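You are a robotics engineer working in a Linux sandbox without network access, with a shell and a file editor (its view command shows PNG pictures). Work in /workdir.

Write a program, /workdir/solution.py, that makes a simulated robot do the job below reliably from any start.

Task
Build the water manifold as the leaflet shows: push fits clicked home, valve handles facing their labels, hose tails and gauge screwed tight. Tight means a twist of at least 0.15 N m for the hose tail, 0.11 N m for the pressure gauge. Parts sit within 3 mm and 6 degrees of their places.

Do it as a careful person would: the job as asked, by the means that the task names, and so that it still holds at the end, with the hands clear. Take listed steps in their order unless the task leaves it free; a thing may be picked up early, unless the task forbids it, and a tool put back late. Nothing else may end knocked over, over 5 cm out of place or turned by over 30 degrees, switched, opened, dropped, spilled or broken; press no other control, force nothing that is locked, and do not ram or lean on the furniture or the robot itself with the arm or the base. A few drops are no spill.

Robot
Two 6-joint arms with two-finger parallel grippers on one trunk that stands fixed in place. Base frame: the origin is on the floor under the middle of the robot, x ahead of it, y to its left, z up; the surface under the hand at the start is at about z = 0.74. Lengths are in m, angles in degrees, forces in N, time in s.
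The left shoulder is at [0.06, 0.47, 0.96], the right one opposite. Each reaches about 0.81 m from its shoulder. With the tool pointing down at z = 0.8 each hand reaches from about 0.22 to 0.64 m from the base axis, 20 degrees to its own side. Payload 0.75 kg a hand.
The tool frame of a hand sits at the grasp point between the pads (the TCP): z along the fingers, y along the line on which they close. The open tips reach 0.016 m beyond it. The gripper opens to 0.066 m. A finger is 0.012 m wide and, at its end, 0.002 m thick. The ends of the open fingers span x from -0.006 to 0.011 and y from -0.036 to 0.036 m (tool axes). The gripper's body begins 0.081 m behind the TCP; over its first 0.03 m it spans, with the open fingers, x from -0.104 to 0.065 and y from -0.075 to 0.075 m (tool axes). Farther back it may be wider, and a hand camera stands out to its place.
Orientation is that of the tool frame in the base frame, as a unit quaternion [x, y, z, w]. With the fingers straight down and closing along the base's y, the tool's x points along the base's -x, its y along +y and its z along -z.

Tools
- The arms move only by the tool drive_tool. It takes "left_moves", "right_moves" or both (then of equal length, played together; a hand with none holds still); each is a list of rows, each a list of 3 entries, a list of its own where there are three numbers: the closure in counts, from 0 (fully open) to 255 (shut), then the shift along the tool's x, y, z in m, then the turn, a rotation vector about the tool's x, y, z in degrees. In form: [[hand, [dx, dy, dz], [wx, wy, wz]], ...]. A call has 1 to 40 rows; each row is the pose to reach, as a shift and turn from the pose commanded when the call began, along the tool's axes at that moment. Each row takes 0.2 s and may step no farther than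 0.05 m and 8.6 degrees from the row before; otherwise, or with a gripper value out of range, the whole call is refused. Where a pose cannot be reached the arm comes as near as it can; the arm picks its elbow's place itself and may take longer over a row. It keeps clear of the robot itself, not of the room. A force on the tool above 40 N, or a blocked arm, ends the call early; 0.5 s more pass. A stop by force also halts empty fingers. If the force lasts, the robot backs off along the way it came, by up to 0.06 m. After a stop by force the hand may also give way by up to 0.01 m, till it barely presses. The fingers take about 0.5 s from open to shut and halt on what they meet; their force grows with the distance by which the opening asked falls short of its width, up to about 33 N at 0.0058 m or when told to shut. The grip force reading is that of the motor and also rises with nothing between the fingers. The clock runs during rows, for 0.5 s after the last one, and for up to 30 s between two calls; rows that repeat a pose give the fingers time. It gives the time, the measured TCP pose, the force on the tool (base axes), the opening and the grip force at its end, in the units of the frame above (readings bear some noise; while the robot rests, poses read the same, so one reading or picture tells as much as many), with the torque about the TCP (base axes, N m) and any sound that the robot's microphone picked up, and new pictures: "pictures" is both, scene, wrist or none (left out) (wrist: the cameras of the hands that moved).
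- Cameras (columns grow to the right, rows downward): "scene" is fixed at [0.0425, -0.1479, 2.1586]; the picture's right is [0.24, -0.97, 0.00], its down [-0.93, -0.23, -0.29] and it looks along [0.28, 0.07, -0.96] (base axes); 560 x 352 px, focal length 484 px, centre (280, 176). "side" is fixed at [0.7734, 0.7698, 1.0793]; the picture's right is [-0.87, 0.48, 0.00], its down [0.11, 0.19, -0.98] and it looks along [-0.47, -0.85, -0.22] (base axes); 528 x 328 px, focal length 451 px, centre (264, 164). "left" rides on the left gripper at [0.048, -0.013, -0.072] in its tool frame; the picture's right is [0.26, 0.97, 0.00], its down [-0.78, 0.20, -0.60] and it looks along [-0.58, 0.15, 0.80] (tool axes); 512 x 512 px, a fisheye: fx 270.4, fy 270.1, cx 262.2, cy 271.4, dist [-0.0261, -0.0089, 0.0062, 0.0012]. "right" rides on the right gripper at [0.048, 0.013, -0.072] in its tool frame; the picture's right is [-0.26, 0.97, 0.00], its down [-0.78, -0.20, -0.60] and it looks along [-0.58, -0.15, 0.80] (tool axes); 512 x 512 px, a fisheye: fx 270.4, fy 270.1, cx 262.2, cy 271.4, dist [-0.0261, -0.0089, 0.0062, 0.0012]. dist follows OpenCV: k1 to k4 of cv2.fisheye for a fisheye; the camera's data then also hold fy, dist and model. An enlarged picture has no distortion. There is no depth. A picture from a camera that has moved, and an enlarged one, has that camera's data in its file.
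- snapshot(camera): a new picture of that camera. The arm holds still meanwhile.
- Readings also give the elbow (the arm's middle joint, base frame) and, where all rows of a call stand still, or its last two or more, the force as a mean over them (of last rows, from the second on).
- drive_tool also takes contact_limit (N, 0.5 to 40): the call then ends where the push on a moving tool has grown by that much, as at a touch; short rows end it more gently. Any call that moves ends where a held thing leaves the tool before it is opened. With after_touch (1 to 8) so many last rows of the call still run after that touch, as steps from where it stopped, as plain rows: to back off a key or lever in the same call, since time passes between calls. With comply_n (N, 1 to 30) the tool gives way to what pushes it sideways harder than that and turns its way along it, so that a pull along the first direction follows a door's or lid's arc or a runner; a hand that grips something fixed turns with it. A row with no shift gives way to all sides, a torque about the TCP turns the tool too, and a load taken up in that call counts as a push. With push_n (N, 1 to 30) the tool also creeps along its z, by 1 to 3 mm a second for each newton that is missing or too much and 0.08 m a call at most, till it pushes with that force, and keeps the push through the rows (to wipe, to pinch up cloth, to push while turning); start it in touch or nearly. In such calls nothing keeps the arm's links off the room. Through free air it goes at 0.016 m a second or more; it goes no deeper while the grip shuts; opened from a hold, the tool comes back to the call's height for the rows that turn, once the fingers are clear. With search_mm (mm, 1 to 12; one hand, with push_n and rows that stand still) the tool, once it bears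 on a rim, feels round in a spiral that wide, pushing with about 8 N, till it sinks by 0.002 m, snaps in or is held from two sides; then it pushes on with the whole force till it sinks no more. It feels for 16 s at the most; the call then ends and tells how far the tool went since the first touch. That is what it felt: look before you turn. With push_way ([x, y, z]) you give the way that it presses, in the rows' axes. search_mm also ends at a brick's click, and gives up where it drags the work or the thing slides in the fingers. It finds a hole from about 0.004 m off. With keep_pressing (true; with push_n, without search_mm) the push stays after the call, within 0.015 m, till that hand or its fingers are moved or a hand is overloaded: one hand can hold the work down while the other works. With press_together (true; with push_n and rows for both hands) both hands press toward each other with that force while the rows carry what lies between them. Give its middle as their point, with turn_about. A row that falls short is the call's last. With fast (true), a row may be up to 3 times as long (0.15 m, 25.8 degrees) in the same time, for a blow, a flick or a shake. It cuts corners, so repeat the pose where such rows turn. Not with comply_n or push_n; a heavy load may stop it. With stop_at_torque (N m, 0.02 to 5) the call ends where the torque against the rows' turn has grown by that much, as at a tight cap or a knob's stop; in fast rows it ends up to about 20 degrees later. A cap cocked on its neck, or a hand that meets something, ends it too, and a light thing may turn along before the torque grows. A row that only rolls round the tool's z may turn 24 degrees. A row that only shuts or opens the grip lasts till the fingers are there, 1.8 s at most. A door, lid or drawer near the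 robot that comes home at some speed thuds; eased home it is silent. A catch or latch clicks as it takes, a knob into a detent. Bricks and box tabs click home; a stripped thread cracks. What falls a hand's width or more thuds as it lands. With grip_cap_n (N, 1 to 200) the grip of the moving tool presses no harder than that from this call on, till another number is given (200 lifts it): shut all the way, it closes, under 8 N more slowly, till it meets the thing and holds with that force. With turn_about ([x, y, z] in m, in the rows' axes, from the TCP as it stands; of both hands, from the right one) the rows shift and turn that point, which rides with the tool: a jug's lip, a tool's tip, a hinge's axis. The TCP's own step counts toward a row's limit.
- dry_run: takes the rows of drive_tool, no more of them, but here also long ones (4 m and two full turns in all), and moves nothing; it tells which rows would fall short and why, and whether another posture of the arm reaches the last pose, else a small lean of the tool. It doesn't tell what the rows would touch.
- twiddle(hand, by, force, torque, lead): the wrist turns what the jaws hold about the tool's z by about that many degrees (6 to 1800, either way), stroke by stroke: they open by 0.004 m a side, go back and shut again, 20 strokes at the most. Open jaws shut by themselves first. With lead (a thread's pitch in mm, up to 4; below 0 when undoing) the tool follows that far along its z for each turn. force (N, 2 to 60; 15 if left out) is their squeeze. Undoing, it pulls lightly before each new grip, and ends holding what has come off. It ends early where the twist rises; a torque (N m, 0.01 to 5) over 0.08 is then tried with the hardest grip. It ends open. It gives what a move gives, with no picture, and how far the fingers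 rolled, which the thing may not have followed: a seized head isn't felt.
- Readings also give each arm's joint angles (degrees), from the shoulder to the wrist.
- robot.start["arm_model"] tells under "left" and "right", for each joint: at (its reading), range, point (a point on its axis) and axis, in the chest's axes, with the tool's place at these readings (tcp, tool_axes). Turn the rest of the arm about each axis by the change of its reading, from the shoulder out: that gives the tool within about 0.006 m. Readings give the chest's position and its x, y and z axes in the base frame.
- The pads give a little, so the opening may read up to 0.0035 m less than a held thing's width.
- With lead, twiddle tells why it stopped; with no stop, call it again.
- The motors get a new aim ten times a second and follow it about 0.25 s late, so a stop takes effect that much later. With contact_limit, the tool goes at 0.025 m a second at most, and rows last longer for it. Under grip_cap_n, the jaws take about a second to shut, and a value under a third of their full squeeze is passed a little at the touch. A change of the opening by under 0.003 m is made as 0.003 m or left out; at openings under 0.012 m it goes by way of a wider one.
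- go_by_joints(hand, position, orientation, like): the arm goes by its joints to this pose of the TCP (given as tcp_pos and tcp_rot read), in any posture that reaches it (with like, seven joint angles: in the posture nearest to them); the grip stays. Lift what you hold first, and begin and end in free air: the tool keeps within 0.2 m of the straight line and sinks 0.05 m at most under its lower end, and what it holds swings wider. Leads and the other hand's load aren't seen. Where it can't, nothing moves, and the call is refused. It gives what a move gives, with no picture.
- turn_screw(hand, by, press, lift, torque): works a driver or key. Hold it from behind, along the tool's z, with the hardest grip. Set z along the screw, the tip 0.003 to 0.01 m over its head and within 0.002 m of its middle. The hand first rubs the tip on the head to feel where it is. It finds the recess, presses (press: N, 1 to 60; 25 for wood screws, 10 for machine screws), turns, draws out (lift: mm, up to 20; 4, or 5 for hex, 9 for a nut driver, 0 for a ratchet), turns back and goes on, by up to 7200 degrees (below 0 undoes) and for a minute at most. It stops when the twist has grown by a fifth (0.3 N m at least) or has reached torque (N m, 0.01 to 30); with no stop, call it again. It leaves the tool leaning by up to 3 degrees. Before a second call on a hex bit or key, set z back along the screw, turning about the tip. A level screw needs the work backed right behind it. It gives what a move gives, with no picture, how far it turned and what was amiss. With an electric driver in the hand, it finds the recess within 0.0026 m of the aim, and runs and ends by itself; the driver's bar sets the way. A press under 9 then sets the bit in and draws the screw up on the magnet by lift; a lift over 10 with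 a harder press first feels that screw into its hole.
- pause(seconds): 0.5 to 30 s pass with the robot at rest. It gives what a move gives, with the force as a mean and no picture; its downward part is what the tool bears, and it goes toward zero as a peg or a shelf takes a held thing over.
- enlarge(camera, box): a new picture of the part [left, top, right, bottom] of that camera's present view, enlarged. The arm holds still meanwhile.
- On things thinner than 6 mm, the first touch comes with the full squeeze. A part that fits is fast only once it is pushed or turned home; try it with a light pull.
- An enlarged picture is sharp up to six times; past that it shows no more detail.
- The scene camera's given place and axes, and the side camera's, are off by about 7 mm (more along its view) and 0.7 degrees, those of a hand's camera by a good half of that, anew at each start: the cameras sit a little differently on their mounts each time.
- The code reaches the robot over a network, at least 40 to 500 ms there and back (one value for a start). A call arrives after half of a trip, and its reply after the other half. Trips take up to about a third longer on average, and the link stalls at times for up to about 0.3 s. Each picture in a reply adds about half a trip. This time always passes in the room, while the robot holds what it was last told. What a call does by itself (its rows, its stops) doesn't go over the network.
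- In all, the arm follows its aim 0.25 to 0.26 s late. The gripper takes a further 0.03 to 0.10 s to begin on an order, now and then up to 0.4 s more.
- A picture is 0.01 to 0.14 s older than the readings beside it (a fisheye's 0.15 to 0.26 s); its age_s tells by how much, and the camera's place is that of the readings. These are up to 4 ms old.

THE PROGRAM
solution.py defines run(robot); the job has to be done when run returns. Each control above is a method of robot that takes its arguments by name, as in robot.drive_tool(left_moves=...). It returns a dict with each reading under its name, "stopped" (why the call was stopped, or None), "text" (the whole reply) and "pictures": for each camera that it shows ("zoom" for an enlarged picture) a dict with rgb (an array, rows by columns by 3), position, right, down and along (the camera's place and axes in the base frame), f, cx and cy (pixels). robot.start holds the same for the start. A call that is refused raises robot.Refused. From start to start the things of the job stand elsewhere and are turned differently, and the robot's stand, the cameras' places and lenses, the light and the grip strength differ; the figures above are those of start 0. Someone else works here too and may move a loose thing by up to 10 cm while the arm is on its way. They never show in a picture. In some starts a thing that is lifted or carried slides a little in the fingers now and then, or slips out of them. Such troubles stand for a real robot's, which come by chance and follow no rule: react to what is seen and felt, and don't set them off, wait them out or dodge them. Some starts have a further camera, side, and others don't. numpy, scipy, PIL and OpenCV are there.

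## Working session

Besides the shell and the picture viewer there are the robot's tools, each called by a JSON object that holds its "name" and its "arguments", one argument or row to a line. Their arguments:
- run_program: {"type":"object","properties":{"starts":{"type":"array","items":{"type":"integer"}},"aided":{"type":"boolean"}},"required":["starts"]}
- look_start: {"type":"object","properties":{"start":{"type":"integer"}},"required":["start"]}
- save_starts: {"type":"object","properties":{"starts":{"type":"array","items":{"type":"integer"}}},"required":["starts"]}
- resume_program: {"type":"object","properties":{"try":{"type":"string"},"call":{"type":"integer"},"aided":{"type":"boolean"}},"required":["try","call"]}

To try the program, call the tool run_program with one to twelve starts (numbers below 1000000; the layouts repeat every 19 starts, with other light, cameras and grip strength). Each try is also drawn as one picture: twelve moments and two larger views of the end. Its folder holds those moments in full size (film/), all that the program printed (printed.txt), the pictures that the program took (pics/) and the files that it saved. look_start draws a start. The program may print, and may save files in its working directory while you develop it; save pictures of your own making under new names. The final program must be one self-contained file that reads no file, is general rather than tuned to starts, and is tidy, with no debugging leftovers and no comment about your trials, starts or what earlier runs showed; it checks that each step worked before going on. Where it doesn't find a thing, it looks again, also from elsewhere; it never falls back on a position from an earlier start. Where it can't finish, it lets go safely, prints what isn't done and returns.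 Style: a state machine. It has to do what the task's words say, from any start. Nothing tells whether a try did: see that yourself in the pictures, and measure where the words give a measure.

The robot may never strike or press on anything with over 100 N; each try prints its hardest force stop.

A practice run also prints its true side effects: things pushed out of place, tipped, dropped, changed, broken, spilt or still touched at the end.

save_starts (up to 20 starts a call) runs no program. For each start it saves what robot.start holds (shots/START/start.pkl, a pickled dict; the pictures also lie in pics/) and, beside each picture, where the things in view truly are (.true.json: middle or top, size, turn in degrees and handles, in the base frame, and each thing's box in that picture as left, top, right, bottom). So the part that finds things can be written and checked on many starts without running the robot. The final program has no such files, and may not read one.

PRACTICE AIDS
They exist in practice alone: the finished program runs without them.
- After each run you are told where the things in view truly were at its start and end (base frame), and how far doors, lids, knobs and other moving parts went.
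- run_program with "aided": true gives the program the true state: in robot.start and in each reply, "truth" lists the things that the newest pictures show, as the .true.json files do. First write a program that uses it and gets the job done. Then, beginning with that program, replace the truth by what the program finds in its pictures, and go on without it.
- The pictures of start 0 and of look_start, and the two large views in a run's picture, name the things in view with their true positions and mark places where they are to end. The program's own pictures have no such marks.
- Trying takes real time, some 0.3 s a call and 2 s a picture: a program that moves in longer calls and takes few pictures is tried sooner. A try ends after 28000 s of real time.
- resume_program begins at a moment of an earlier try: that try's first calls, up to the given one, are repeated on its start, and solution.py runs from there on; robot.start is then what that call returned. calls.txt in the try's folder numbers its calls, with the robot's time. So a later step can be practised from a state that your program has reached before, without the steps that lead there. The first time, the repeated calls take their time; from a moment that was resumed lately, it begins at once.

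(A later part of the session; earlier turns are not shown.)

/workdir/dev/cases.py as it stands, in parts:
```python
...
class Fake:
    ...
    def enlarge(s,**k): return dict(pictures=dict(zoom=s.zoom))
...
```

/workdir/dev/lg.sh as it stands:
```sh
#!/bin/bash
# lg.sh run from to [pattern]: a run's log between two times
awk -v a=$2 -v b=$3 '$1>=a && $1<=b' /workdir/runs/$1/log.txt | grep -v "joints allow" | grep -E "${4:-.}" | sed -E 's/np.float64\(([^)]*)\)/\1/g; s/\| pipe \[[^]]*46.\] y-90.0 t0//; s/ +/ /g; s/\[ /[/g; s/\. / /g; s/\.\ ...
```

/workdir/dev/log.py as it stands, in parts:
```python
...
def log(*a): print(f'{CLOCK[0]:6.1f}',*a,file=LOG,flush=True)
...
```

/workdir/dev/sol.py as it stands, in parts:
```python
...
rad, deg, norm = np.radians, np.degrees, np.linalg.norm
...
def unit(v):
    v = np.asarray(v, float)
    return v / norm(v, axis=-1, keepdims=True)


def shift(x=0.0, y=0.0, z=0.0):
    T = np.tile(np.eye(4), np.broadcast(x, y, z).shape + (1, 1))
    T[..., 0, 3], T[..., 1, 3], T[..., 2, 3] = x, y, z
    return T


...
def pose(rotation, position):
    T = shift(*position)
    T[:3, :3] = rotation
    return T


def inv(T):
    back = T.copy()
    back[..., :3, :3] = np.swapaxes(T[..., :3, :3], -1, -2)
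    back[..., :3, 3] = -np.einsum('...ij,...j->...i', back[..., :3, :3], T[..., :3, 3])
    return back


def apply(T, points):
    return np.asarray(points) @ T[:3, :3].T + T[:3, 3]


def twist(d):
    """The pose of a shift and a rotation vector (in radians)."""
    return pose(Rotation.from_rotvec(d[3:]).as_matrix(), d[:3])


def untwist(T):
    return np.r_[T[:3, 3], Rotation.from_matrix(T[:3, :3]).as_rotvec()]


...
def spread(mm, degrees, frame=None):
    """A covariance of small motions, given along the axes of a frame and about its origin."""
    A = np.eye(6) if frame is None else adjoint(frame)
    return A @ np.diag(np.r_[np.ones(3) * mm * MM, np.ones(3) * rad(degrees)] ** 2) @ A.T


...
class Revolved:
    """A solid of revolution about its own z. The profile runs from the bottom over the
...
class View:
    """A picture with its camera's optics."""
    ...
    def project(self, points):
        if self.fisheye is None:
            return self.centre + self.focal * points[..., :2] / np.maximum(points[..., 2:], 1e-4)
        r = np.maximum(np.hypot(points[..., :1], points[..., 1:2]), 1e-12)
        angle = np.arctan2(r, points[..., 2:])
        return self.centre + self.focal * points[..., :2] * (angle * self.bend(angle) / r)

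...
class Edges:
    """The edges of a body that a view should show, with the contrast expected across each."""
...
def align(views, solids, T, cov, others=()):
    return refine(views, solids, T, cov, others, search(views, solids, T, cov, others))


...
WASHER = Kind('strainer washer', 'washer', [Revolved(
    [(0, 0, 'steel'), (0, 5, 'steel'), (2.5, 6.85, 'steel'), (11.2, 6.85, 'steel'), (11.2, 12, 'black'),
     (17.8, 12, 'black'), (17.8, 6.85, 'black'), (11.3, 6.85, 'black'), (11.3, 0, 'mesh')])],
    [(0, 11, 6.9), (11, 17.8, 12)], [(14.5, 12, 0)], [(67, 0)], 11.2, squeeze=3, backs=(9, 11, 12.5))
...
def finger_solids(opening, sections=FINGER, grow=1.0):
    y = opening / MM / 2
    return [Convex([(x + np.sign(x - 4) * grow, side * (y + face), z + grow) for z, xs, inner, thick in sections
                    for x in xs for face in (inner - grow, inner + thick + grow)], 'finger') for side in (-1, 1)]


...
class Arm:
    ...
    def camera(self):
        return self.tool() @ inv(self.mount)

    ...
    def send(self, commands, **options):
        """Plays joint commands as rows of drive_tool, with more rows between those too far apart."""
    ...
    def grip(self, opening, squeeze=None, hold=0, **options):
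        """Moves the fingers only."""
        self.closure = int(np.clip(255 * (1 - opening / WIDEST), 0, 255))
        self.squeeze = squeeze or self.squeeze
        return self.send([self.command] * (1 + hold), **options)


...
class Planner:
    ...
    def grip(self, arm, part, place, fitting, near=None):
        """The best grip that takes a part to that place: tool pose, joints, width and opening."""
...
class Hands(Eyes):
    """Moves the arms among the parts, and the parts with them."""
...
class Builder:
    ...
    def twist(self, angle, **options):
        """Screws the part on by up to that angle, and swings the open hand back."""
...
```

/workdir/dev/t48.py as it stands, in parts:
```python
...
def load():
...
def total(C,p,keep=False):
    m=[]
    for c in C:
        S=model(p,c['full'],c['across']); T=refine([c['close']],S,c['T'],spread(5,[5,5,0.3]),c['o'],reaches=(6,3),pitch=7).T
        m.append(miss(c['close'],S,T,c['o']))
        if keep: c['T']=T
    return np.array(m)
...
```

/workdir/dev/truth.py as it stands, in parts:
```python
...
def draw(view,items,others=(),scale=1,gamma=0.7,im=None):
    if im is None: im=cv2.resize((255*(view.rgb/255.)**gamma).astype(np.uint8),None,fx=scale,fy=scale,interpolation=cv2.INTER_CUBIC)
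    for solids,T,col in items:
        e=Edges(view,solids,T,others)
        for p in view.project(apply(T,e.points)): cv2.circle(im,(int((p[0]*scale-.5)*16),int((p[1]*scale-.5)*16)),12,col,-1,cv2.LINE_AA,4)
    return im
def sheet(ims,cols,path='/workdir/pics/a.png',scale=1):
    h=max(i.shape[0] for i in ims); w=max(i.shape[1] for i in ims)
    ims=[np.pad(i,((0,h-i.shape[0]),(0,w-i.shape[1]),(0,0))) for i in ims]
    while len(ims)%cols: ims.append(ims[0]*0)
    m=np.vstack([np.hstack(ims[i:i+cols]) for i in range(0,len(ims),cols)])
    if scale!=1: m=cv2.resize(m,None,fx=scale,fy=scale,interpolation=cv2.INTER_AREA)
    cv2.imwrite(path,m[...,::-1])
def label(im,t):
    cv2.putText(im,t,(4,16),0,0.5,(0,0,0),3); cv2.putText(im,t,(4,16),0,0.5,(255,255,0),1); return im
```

```bash
cd /workdir && cat > dev/t49.py <<'E'
from t48 import *
def model(p,full,across):
    z0,c1,ri,c2,rb,h,rt,k,l,kz,off=[p[x] for x in NAMES]; f=max(full-off,0)
    n=np.cross([0,0,1],across); M=np.eye(3)-k*f*np.outer(across,across)+l*f*np.outer(n,n); M[2,2]+=kz*f
    return [Revolved([(0,0,'steel'),(0,rt,'steel'),(h,rb,'steel'),(z0,rb,'steel'),(z0,12-c1,'black'),(z0+c1,12,'black'),(18-c1,12,'black'),(18,12-c1,'black'),(18,ri+c2,'black'),(18-c2,ri,'black'),(z0,ri,'black'),(z0,0,'mesh')]).moved(shift(z=0.015)@pose(M,(0,0,0))@shift(z=-0.015))]
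import t48; t48.model=model
P0=dict(z0=12,c1=0.8,ri=6.5,c2=0.8,rb=7.4,h=2.5,rt=4.5,k=0.85,l=0.2,kz=0,off=0); NAMES=list(P0)
STEP=dict(z0=0.2,ri=0.3,rb=0.1,h=0.3,rt=0.3,k=0.1,l=0.15,kz=0.15,off=0.02,c1=0.2)
if __name__=='__main__':
    C=load(); p=dict(P0); 
    for c in C:
        S=model(p,c['full'],c['across']); c['T']=max((align([c['close']],S,shift(*unit(c['T'][:3,3])*d)@c['T'],spread(1.5,[3,3,0.3]),c['o']) for d in (-0.004,0,0.004)),key=lambda f:f.share).T
    total(C,p,True); best=total(C,p,True).mean(); print(best,flush=True)
    for rnd in range(3):
        for k in STEP:
            for s in (1,-1):
                moved=False
                while True:
                    q=dict(p); q[k]=round(p[k]+s*STEP[k]*(0.5 if rnd>1 else 1),3)
                    if min(q['c1'],q['c2'])<0.35 or q['rt']<3: break
                    v=total(C,q).mean()
                    if v<best-0.004: p,best,moved=q,v,True; total(C,p,True)
                    else: break
                if moved: break
        print(rnd,round(best,3),p,flush=True)
    m=total(C,p,True); print(m.round(2))
    sheet([label(draw(c['close'],[(model(p,c['full'],c['across']),c['T'],(0,255,0))],c['o'],gamma=0.5),f"{c['name']} {x:.2f} f{c['full']:.2f}") for c,x in list(zip(C,m))[::4]],3,'/workdir/pics/a.png',0.9)
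    pickle.dump((p,[c['T'] for c in C]),open('/workdir/dev/heldfit.pkl','wb'))
E
cd dev && OMP_NUM_THREADS=1 timeout 570 python t49.py
```

```text
1.043922674952432
0 0.947 {'z0': 12, 'c1': 0.4, 'ri': 6.5, 'c2': 0.8, 'rb': 7.4, 'h': 2.8, 'rt': 4.5, 'k': 0.85, 'l': 0.2, 'kz': 0, 'off': 0}
1 0.841 {'z0': 12, 'c1': 0.4, 'ri': 6.5, 'c2': 0.8, 'rb': 7.4, 'h': 2.8, 'rt': 4.5, 'k': 0.85, 'l': -0.4, 'kz': 0, 'off': 0}
2 0.824 {'z0': 11.9, 'c1': 0.4, 'ri': 6.5, 'c2': 0.8, 'rb': 7.4, 'h': 2.8, 'rt': 4.5, 'k': 0.85, 'l': -0.25, 'kz': 0, 'off': 0}
[0.6  0.78 1.18 0.95 0.74 0.63 1.07 0.54 1.   0.99 0.64 0.3  1.12 0.68 0.63 0.86 1.25 1.28 1.01 0.48 1.09 0.77 1.   0.55 0.7  0.81 1.05 1.1  0.6  0.33 0.94 0.42 1.15]
```

View /workdir/pics/a.png

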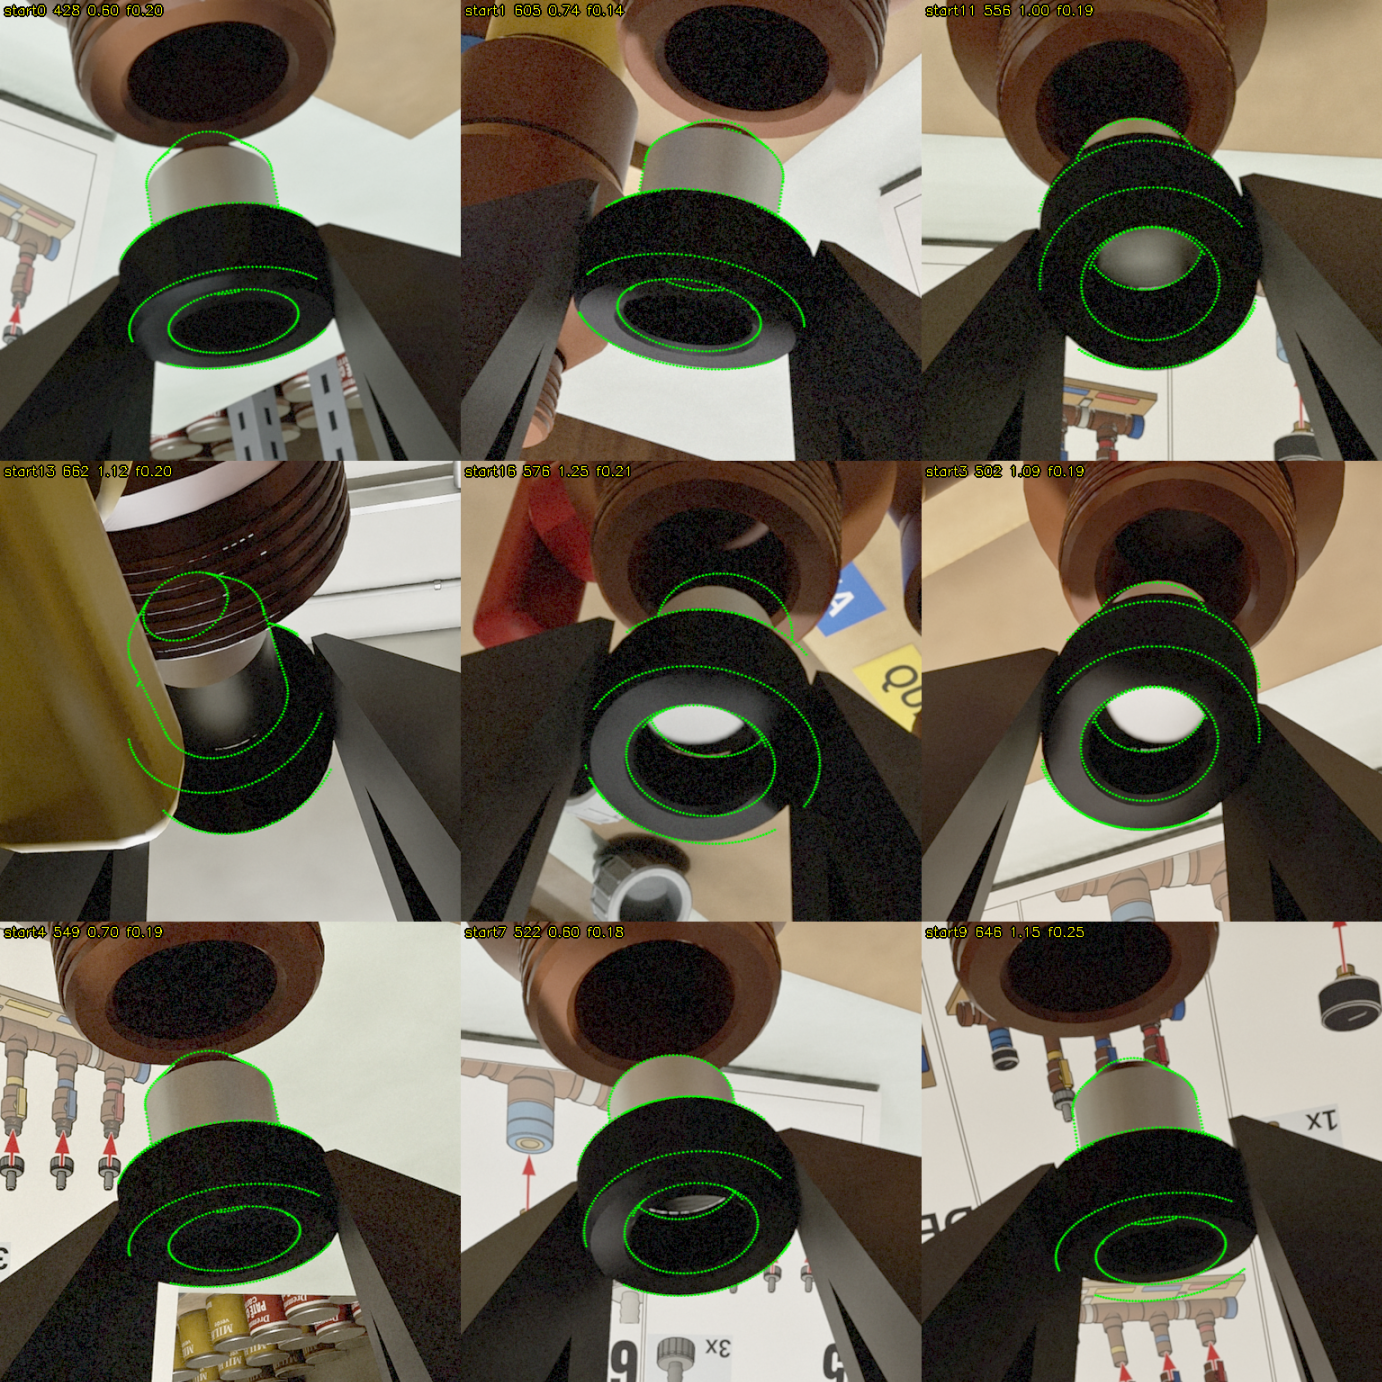

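```bash
cd /workdir && grep -h "CHECKPOINT [78] " runs/028_start{0,9,16}/log.txt; cat build.py; cat > dev/exp_squash.py <<'E'
_clasp=Hands.clasp
_pick=Hands.pick
def pick_(H,arm,part,place,fitting):
    DEV['H'],DEV['part']=H,part
    return _pick(H,arm,part,place,fitting)
Hands.pick=pick_
REC=[]
def shot(arm,tag):
    H,part=DEV['H'],DEV['part']
    arm.send([arm.command]*2,pictures='wrist'); view=View(arm.reply['pictures'][arm.side])
    if 'box' not in DEV:
        uv=view.project(apply(inv(arm.camera()),part.middle)); DEV['box']=np.r_[uv-50,uv+50].round().astype(int).tolist()
    z=H.robot.enlarge(camera=arm.side,box=DEV['box'])['pictures']['zoom']
    REC.append(dict(tag=tag,zoom=z,opening=arm.opening,force=arm.reply[arm.side+'_finger_force'],T=inv(arm.camera())@part.T,mount=arm.mount,truth=arm.reply.get('truth'),cam=arm.camera()))
    log('shot',tag,arm.opening,arm.reply[arm.side+'_finger_force']); pickle.dump(REC,open('rec.pkl','wb'))
class Enough(BaseException): pass
def clasp_(arm,kind,width):
    if kind is WASHER:
        DEV.pop('box',None); shot(arm,'open')
        for cap in (1,3,6):
            arm.grip(0,cap,hold=3); shot(arm,cap)
        arm.grip(0.032,200,hold=2); shot(arm,'again')
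        if len(REC)>=15: raise Enough()
    return _clasp(arm,kind,width)
Hands.clasp=staticmethod(clasp_)
_run=run
def run(robot):
    try: _run(robot)
    except Enough: pass
E
cat dev/log.py dev/exp_squash.py > /tmp/x.py; python build.py /tmp/x.py; echo /workdir/runs/028_start9/ck7.pkl > dev/RESUME
```

```text
 404.4 CHECKPOINT 7 call 287
 510.5 CHECKPOINT 8 call 371
 449.4 CHECKPOINT 7 call 308
 481.7 CHECKPOINT 8 call 335
 553.9 CHECKPOINT 7 call 360
 582.7 CHECKPOINT 8 call 382
"""build.py [extra.py ...]: joins src/*.py into dev/sol.py; with extras (or 'final') also into solution.py. 'final' drops the lines marked #dev"""
import glob,sys
s='\n\n\n'.join(open(f).read().strip('\n') for f in sorted(glob.glob('/workdir/src/[0-9]*.py')))+'\n'
open('/workdir/dev/sol.py','w').write(s+'\ndef log(*a): pass\n')
if sys.argv[1:]==['final']:
    open('/workdir/solution.py','w').write(''.join(l for l in s.splitlines(True) if not l.rstrip().endswith('#dev')))
elif sys.argv[1:]:
    open('/workdir/solution.py','w').write(s+''.join('\n\n'+open(f).read() for f in sys.argv[1:]))
```

{"name": "resume_program", "arguments": {
  "try": "028_start9",
  "call": 308,
  "aided": true
}}

```text
start 9: the program ran to its end; ended at 565 s after 105 calls; force stops 0; side effects: none; picture: runs/029_start9/film.png
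truly, at the start (base frame, m): strainer washer middle [0.317, -0.213, 0.761], turned 164.0 degrees; strainer washer middle [0.285, -0.122, 0.761], turned 131.0 degrees; strainer washer middle [0.338, -0.258, 0.761], turned -104.0 degrees; short riser pipe middle [0.606, 0.141, 0.764], turned 34.0 degrees; red valve middle [0.457, 0.401, 0.768], turned -149.0 degrees; hose tail middle [0.611, 0.263, 0.761], turned 5.0 degrees; medium riser pipe middle [0.638, 0.533, 0.753], turned -119.0 degrees; blue valve middle [0.308, 0.229, 0.768], turned 3.0 degrees; hose tail middle [0.352, -0.127, 0.767], turned -100.0 degrees; long riser pipe middle [0.35, 0.313, 0.765], turned 158.0 degrees; yellow valve middle [0.311, 0.157, 0.768], turned 108.0 degrees; hose tail middle [0.314, -0.025, 0.767], turned 2.0 degrees; gauge adaptor middle [0.374, -0.368, 0.757], turned -90.0 degrees; pressure gauge middle [0.471, -0.416, 0.758], turned -146.0 degrees; manifold pipe middle [0.465, 0.06, 0.786], turned -90.0 degrees; manifold work board middle [0.445, 0.06, 0.752], turned -90.0 degrees
truly, at the end (base frame, m): strainer washer middle [0.317, -0.213, 0.761], turned 164.0 degrees; strainer washer middle [0.476, 0.187, 0.901], turned 142.0 degrees; strainer washer middle [0.37, -0.314, 0.761], turned -90.0 degrees; short riser pipe middle [0.477, 0.187, 0.829], turned 60.0 degrees; red valve middle [0.469, 0.186, 0.87], turned -86.0 degrees; hose tail middle [0.611, 0.263, 0.761], turned 5.0 degrees; medium riser pipe middle [0.477, 0.102, 0.838], turned -107.0 degrees; blue valve middle [0.469, 0.102, 0.887], turned -87.0 degrees; hose tail middle [0.352, -0.127, 0.767], turned -100.0 degrees; long riser pipe middle [0.477, 0.017, 0.847], turned -164.0 degrees; yellow valve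 middle [0.469, 0.017, 0.906], turned -88.0 degrees; hose tail middle [0.314, -0.025, 0.767], turned 2.0 degrees; gauge adaptor middle [0.478, -0.068, 0.824], turned -156.0 degrees; pressure gauge middle [0.471, -0.416, 0.758], turned -146.0 degrees; manifold work board middle [0.445, 0.06, 0.752], turned -90.0 degrees; manifold pipe middle [0.465, 0.06, 0.786], turned -90.0 degrees
strainer washer on the blue valve: the fingers did not close on the strainer washer
strainer washer on the blue valve: the strainer washer is not where it was seen
```

```bash
cd /workdir && grep shot runs/029_start9/log.txt; python - <<'E'
import pickle,cv2,numpy as np
R=pickle.load(open('runs/029_start9/rec.pkl','rb'))
ims=[]
for r in R:
    im=(255*(r['zoom']['rgb'][...,::-1]/255.)**0.5).astype(np.uint8).copy(); cv2.putText(im,f"{r['tag']} {r['opening']*1000:.1f}",(4,22),0,0.8,(0,255,255),2); ims.append(im)
cv2.imwrite('pics/a.png',cv2.resize(np.vstack([np.hstack(ims[i:i+4]) for i in (0,5,10)]),None,fx=0.75,fy=0.75,interpolation=cv2.INTER_AREA))
E
```

```text
 462.4 shot open 0.0406 0.1
 466.3 shot 1 0.0218 1.3
 468.8 shot 3 0.018 5.3
 471.3 shot 6 0.018 5.4
 473.8 shot again 0.0319 0.0
 507.3 shot open 0.0396 0.1
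 512.0 shot 1 0.0 0.2
 514.5 shot 3 0.0 0.2
 517.0 shot 6 0.0 0.0
 519.5 shot again 0.0319 0.2
 553.5 shot open 0.0401 0.1
 557.2 shot 1 0.0216 1.8
 559.7 shot 3 0.019 4.7
 562.2 shot 6 0.019 4.6
 564.7 shot again 0.0319 0.0
```

View /workdir/pics/a.png

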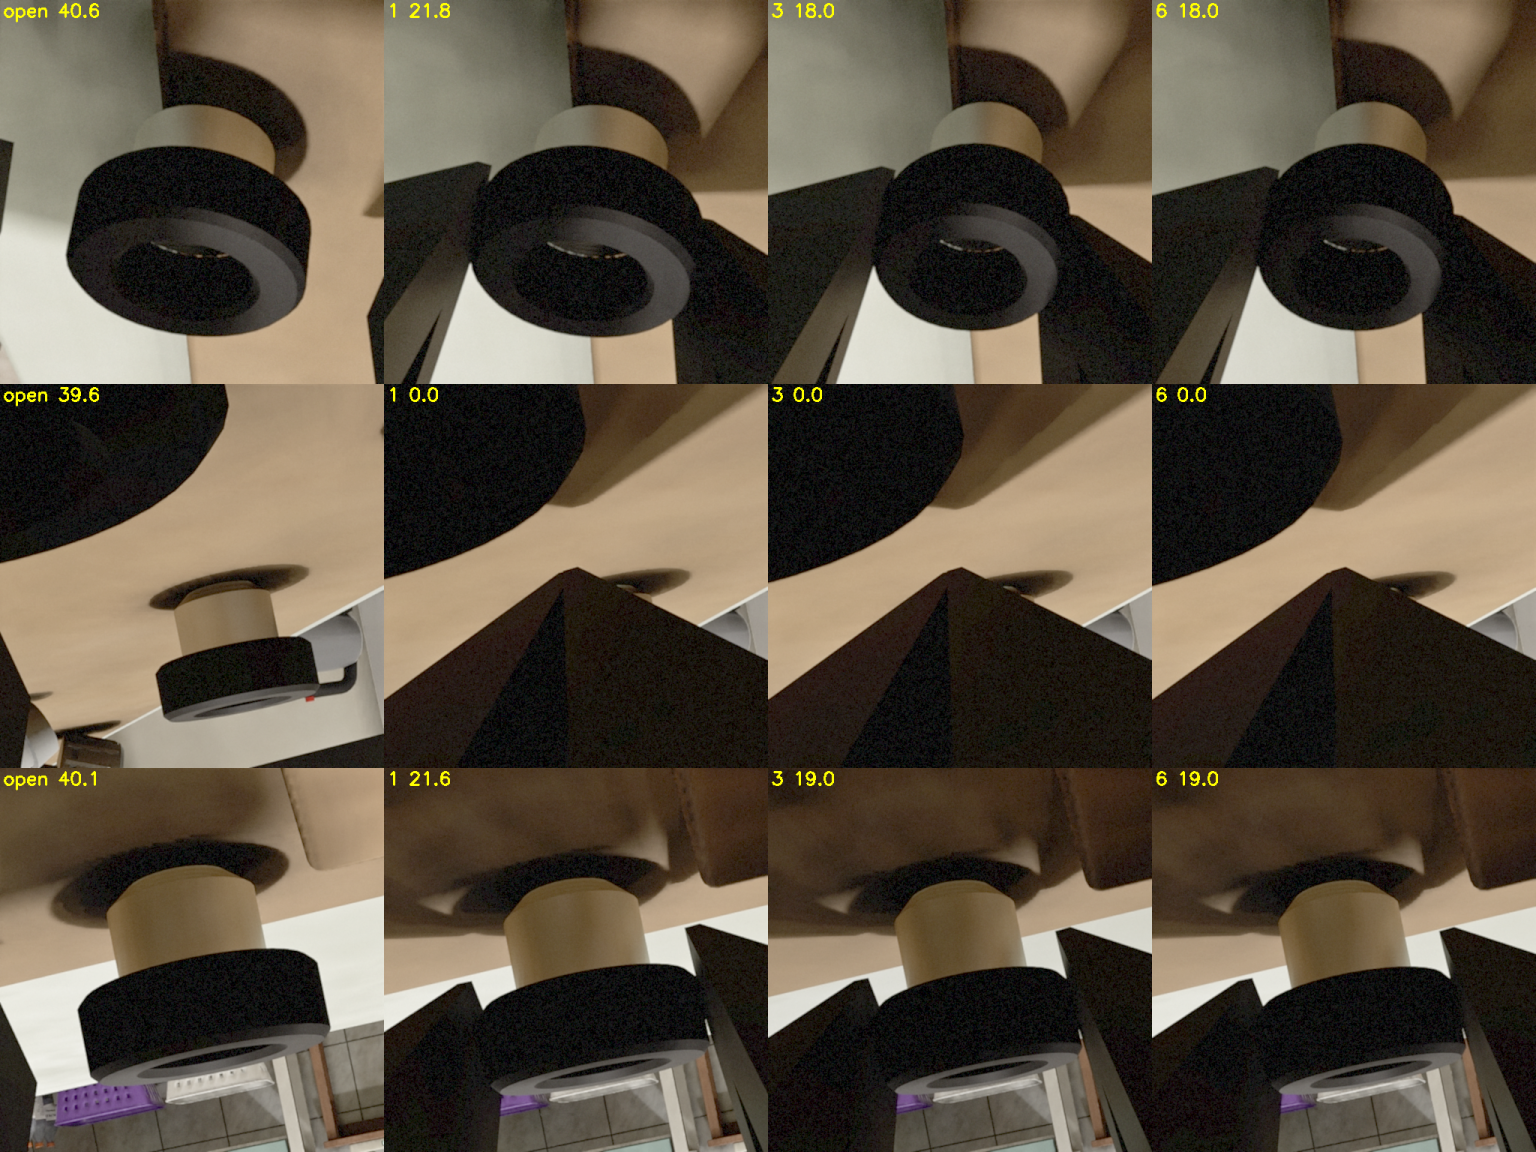

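```bash
cd /workdir && cat > dev/t50.py <<'E'
from t49 import *
R=pickle.load(open('/workdir/runs/029_start9/rec.pkl','rb'))
C=[]
for i in (0,1,2,10,11,12):
    r=R[i]; T=r['T']; across=unit((inv(T)@r['mount'])[:3,1]*[1,1,0])
    C.append(dict(close=View(r['zoom']),T=T,T0=T,across=across,full=max(1-r['opening']/0.024,0),o=[(finger_solids(r['opening']),r['mount'])],name=str(i)))
p=dict(z0=11.6,c1=0.8,ri=6.5,c2=0.8,rb=7.3,h=2.2,rt=5,k=0.8,l=0,kz=0,off=0)
for c in C:
    S=model(p,c['full'],c['across']); c['T']=align([c['close']],S,c['T'],spread(2,[2,2,0.3]),c['o']).T
total(C,p,True); best=total(C,p,True).mean(); print(best)
STEP=dict(z0=0.2,ri=0.3,rb=0.1,h=0.3,rt=0.3,c1=0.2,c2=0.2)
for rnd in range(4):
    for k in STEP:
        for s in (1,-1):
            while True:
                q=dict(p); q[k]=round(p[k]+s*STEP[k]*(0.5 if rnd>1 else 1),3)
                if min(q['c1'],q['c2'])<0.35 or q['rt']<3: break
                v=total(C,q).mean()
                if v<best-0.004: p,best=q,v; total(C,p,True)
                else: break
    print(rnd,round(best,3),p,flush=True)
m=total(C,p,True)
for c in C: print(c['name'],[round(1000*norm(apply(T,[0,0,0.015])),1) for T in (c['T0'],c['T'])],(untwist(inv(c['T0'])@c['T'])[:3]*1000).round(1))
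sheet([label(draw(c['close'],[(model(p,c['full'],c['across']),c['T'],(0,255,0))],c['o'],gamma=0.5),f"{c['name']} {x:.2f} f{c['full']:.2f}") for c,x in zip(C,m)],3,'/workdir/pics/a.png',0.95)
E
cd dev && OMP_NUM_THREADS=1 timeout 570 python t50.py; cd ..; bash dev/lg.sh 029_start9 490 530
```

```text
0.8818321267259138
0 0.793 {'z0': 11.6, 'c1': 0.6, 'ri': 6.8, 'c2': 0.8, 'rb': 7.2, 'h': 1.9, 'rt': 5, 'k': 0.8, 'l': 0, 'kz': 0, 'off': 0}
1 0.764 {'z0': 11.8, 'c1': 0.4, 'ri': 6.8, 'c2': 0.8, 'rb': 7.2, 'h': 1.9, 'rt': 5, 'k': 0.8, 'l': 0, 'kz': 0, 'off': 0}
2 0.747 {'z0': 11.9, 'c1': 0.4, 'ri': 6.8, 'c2': 0.8, 'rb': 7.2, 'h': 1.9, 'rt': 5, 'k': 0.8, 'l': 0, 'kz': 0, 'off': 0}
3 0.747 {'z0': 11.9, 'c1': 0.4, 'ri': 6.8, 'c2': 0.8, 'rb': 7.2, 'h': 1.9, 'rt': 5, 'k': 0.8, 'l': 0, 'kz': 0, 'off': 0}
0 [np.float64(99.2), np.float64(97.7)] [0.4 0.3 0.7]
1 [np.float64(99.7), np.float64(95.3)] [-0.6  3.   2.6]
2 [np.float64(99.6), np.float64(99.6)] [-0.5 -1.3 -0. ]
10 [np.float64(95.3), np.float64(96.3)] [ 0.1 -2.6 -0.6]
11 [np.float64(94.5), np.float64(95.7)] [-0.1 -0.8 -0.1]
12 [np.float64(94.4), np.float64(96.2)] [-0.1 -1.3 -0.3]
 490.2 lowered [1.9 -0.1 2.9] [-0.3 -0.3 -0 ] F [0.5 1.2 4.2] T [0.02 0.07 -0.06]
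 492.5 dropping [0.4 0.4 1.3] [0 -0.4 -0.1] F [-4.5 1.4 -0.9] T [-0.04 -0.08 0.07]
 495.4 ## check_fit strainer washer on the red valve
 495.4 look left refine 0.88 879 [-0.1 -0.3 0.9] [0.1 -0 0.1]
 495.4 shift 0.81 1534 [-0.5 -0.3 -0.1]
 495.4 standing strainer washer [0.75] True 0 [-0.3 0.6 1.3] [0.2 -0.1 0.1] 4.6
 495.4 truth | washer [11 127 161] y232 t0 | valve [4 126 130] y4 t0 mine [12 128 160]
 495.4 ## choose strainer washer on the red valve
 495.4 CHECKPOINT 8 call 350
 495.4 == leg strainer washer 5.3 right True [-127 -318 21] [12 42 174]
 495.4 ## pick strainer washer on the blue valve
 502.9 look right refine 0.8 400 [0.4 -0 0.1] [0 0.4 -0.2]
 502.9 locate strainer washer [(0.83, 0.67)] 0.16 [1.6 -2.2 0.3] [1 0.2 -0 ]
 502.9 truth | washer [-127 -318 21] y-14 t0 mine [-126 -320 21]
 506.3 reach miss [-0.9 0.3 0.7] lean 51.0 [10 36 115 56 66 -152]
 507.3 shot open 0.0396 0.1
 512.0 shot 1 0.0 0.2
 514.5 shot 3 0.0 0.2
 517.0 shot 6 0.0 0.0
 519.5 shot again 0.0319 0.2
 522.4 TROUBLE the fingers did not close on the strainer washer
 522.4 ## recover strainer washer on the blue valve
 524.9 ## survey strainer washer on the blue valve
 527.6 board [0.46 0.07] [0.1 -0.2 0 ] [0 0 0]
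 527.6 found strainer washer 296 0.98 0.63 [-95 -374 21]
 527.6 survey 14 missing []
 527.6 ## choose strainer washer on the blue valve
 527.6 == leg strainer washer 5.8 right True [-95 -374 21] [12 42 174]
 527.6 ## pick strainer washer on the blue valve
```

View /workdir/pics/a.png

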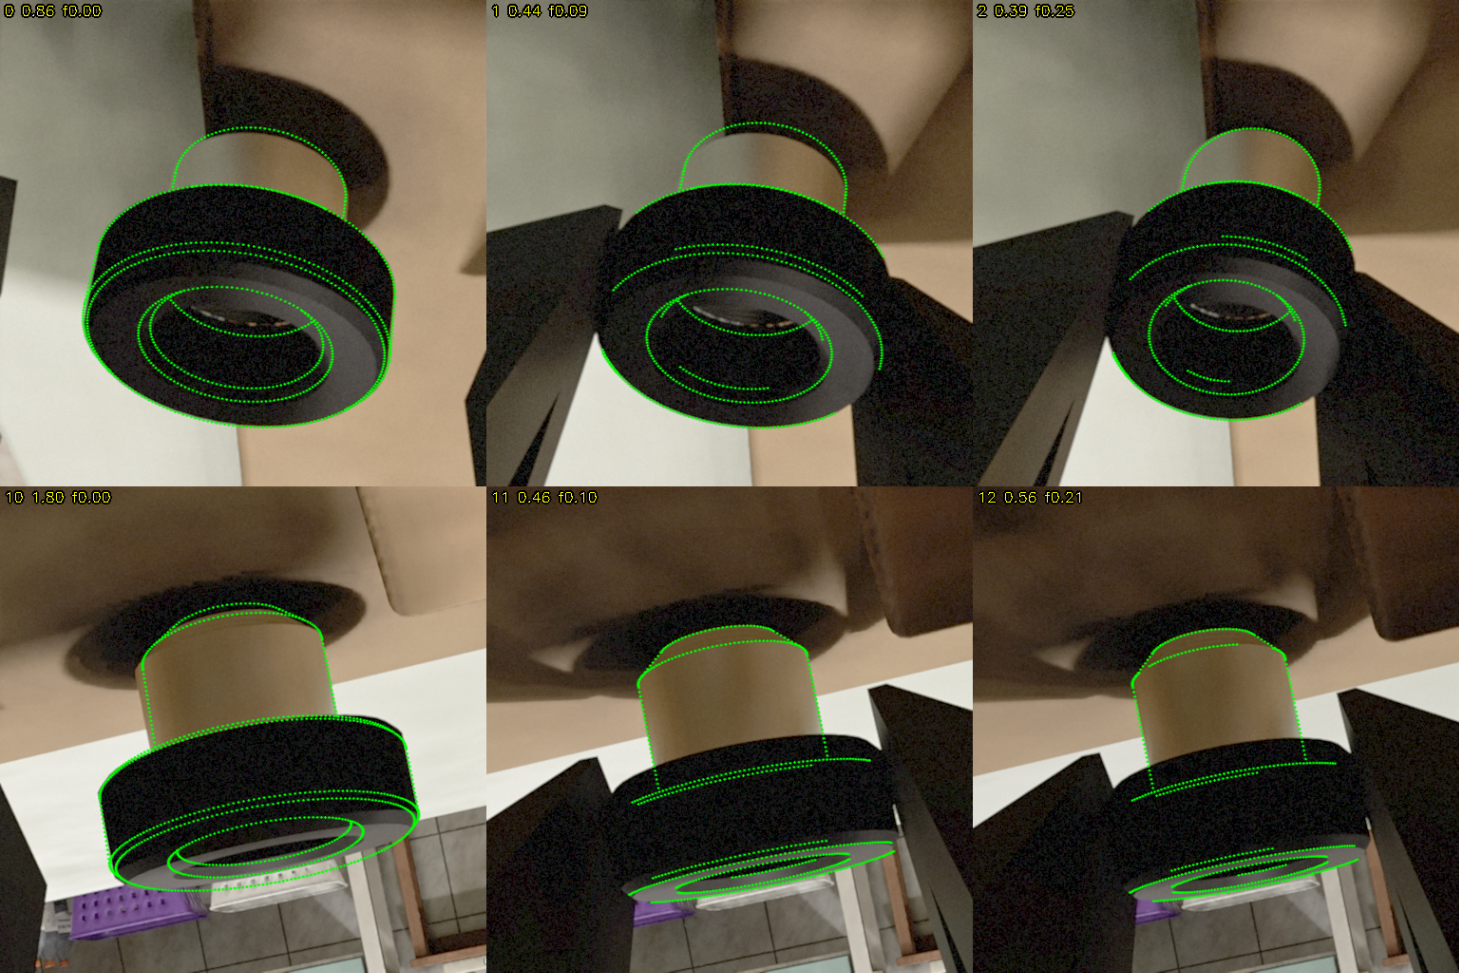

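```bash
cd /workdir && cat > dev/t51.py <<'E'
from t49 import *
from scipy.optimize import least_squares
from scipy.spatial import cKDTree
R=pickle.load(open('/workdir/runs/029_start9/rec.pkl','rb'))
C=[]
for i in (0,1,2,10,11,12):
    r=R[i]; T=r['T']; across=unit((inv(T)@r['mount'])[:3,1]*[1,1,0]); v=View(r['zoom'])
    g=cv2.GaussianBlur((255*(v.rgb/255.)**0.7).astype(np.uint8),(0,0),2); e=cv2.Canny(g,12,30,L2gradient=True); ys,xs=np.nonzero(e)
    C.append(dict(close=v,T=T,T0=T,across=across,full=max(1-r['opening']/0.024,0),o=[(finger_solids(r['opening'],grow=1.5),r['mount'])],name=str(i),pts=np.c_[xs,ys]+0.5,e=e))
p=dict(z0=11.4,c1=0.8,ri=6.5,c2=0.8,rb=7.3,h=2.2,rt=5,k=0.8,l=0,kz=0,off=0); FREE=['z0','c1','rb','h','rt','k']
def outline(c,p,T):
    S=model(p,c['full'],c['across']); e=Edges(c['close'],S,T,c['o'],3); local=apply(S[0].back,e.points)
    keep=(e.strength>0.05)&(np.hypot(local[:,0],local[:,1])>np.where(local[:,2]>0.0112,0.009,0.003))
    return c['close'].project(apply(T,e.points[keep])),e.across[keep]
for c in C:
    S=model(p,c['full'],c['across']); c['T']=align([c['close']],S,c['T'],spread(2,[0.3,0.3,0.3]),c['o']).T
for it,gate in enumerate((9,7,5,4,3,3,2.5,2.5)):
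    rows,rhs=[],[]
    for n,c in enumerate(C):
        uv,ac=outline(c,p,c['T']); d,j=cKDTree(c['pts']).query(uv); ok=d<gate; tgt=c['pts'][j[ok]]; ac=ac[ok]
        def res(p,T):
            u,a=outline(c,p,T); k=cKDTree(u).query(tgt)[1]; r=((tgt-u[k])*a[k]).sum(1)*np.sign((a[k]*ac).sum(1)); return r
        r0=res(p,c['T']); J=np.zeros((len(r0),len(FREE)+5*len(C)))
        for a,k in enumerate(FREE): q=dict(p); s=0.02 if k=='k' else 0.1; q[k]+=s; J[:,a]=np.clip((res(q,c['T'])-r0),-2.5,2.5)/s
        for a in range(5): d=np.zeros(6); s=1e-4 if a<3 else 3e-3; d[a]=s; J[:,len(FREE)+5*n+a]=np.clip(res(p,c['T']@twist(d))-r0,-2.5,2.5)/s
        rows.append(J); rhs.append(-r0); P=np.zeros((2,J.shape[1])); P[0,len(FREE)+5*n+3]=P[1,len(FREE)+5*n+4]=5/rad(1); rows.append(P); rhs.append(-P[0,len(FREE)+5*n+3]*untwist(inv(c['T0'])@c['T'])[3:5])
    x=np.linalg.lstsq(np.vstack(rows),np.concatenate(rhs),rcond=None)[0]
    for a,k in enumerate(FREE): p[k]=round(float(p[k]+x[a]),3)
    for n,c in enumerate(C): c['T']=c['T']@twist(np.r_[x[len(FREE)+5*n:][:5],0])
    print(gate,np.abs(np.concatenate(rhs)).mean().round(2),{k:p[k] for k in FREE},flush=True)
for c in C: print(c['name'],[round(1000*float(norm(apply(T,[0,0,0.015]))),1) for T in (c['T0'],c['T'])],(untwist(inv(c['T0'])@c['T'])*[1000,1000,1000,57,57,57]).round(1))
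sheet([label(draw(c['close'],[(model(p,c['full'],c['across']),c['T'],(0,255,0))],c['o'],gamma=0.5),f"{c['name']} f{c['full']:.2f}") for c in C],3,'/workdir/pics/a.png',0.8)
E
cd dev && OMP_NUM_THREADS=1 timeout 570 python t51.py
```

```text
9 0.92 {'z0': 10.736, 'c1': 0.872, 'rb': 7.372, 'h': 2.101, 'rt': 5.065, 'k': 0.844}
7 1.16 {'z0': 10.66, 'c1': 0.726, 'rb': 7.369, 'h': 2.175, 'rt': 4.95, 'k': 0.874}
5 0.91 {'z0': 10.564, 'c1': 0.728, 'rb': 7.366, 'h': 2.208, 'rt': 4.856, 'k': 0.871}
4 0.72 {'z0': 10.498, 'c1': 0.718, 'rb': 7.366, 'h': 2.207, 'rt': 4.765, 'k': 0.878}
3 0.56 {'z0': 10.475, 'c1': 0.721, 'rb': 7.37, 'h': 2.21, 'rt': 4.756, 'k': 0.882}
3 0.53 {'z0': 10.465, 'c1': 0.724, 'rb': 7.37, 'h': 2.208, 'rt': 4.75, 'k': 0.887}
2.5 0.52 {'z0': 10.459, 'c1': 0.718, 'rb': 7.373, 'h': 2.208, 'rt': 4.747, 'k': 0.891}
2.5 0.52 {'z0': 10.452, 'c1': 0.715, 'rb': 7.377, 'h': 2.206, 'rt': 4.749, 'k': 0.897}
0 [99.2, 97.4] [ 0.5  1.2  1.3 -0.  -0.2 -0. ]
1 [99.7, 96.1] [-0.7  2.6  2.7 -0.3 -0.  -0. ]
2 [99.6, 97.2] [-0.3  1.7  1.8 -0.  -0.2  0.1]
10 [95.3, 96.1] [-0.  -0.7 -0.2  0.4 -0.  -0. ]
11 [94.5, 95.9] [-0.1 -1.3 -0.4  0.1 -0.  -0. ]
12 [94.4, 96.2] [-0.2 -1.7 -0.6  0.1  0.2 -0. ]
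```

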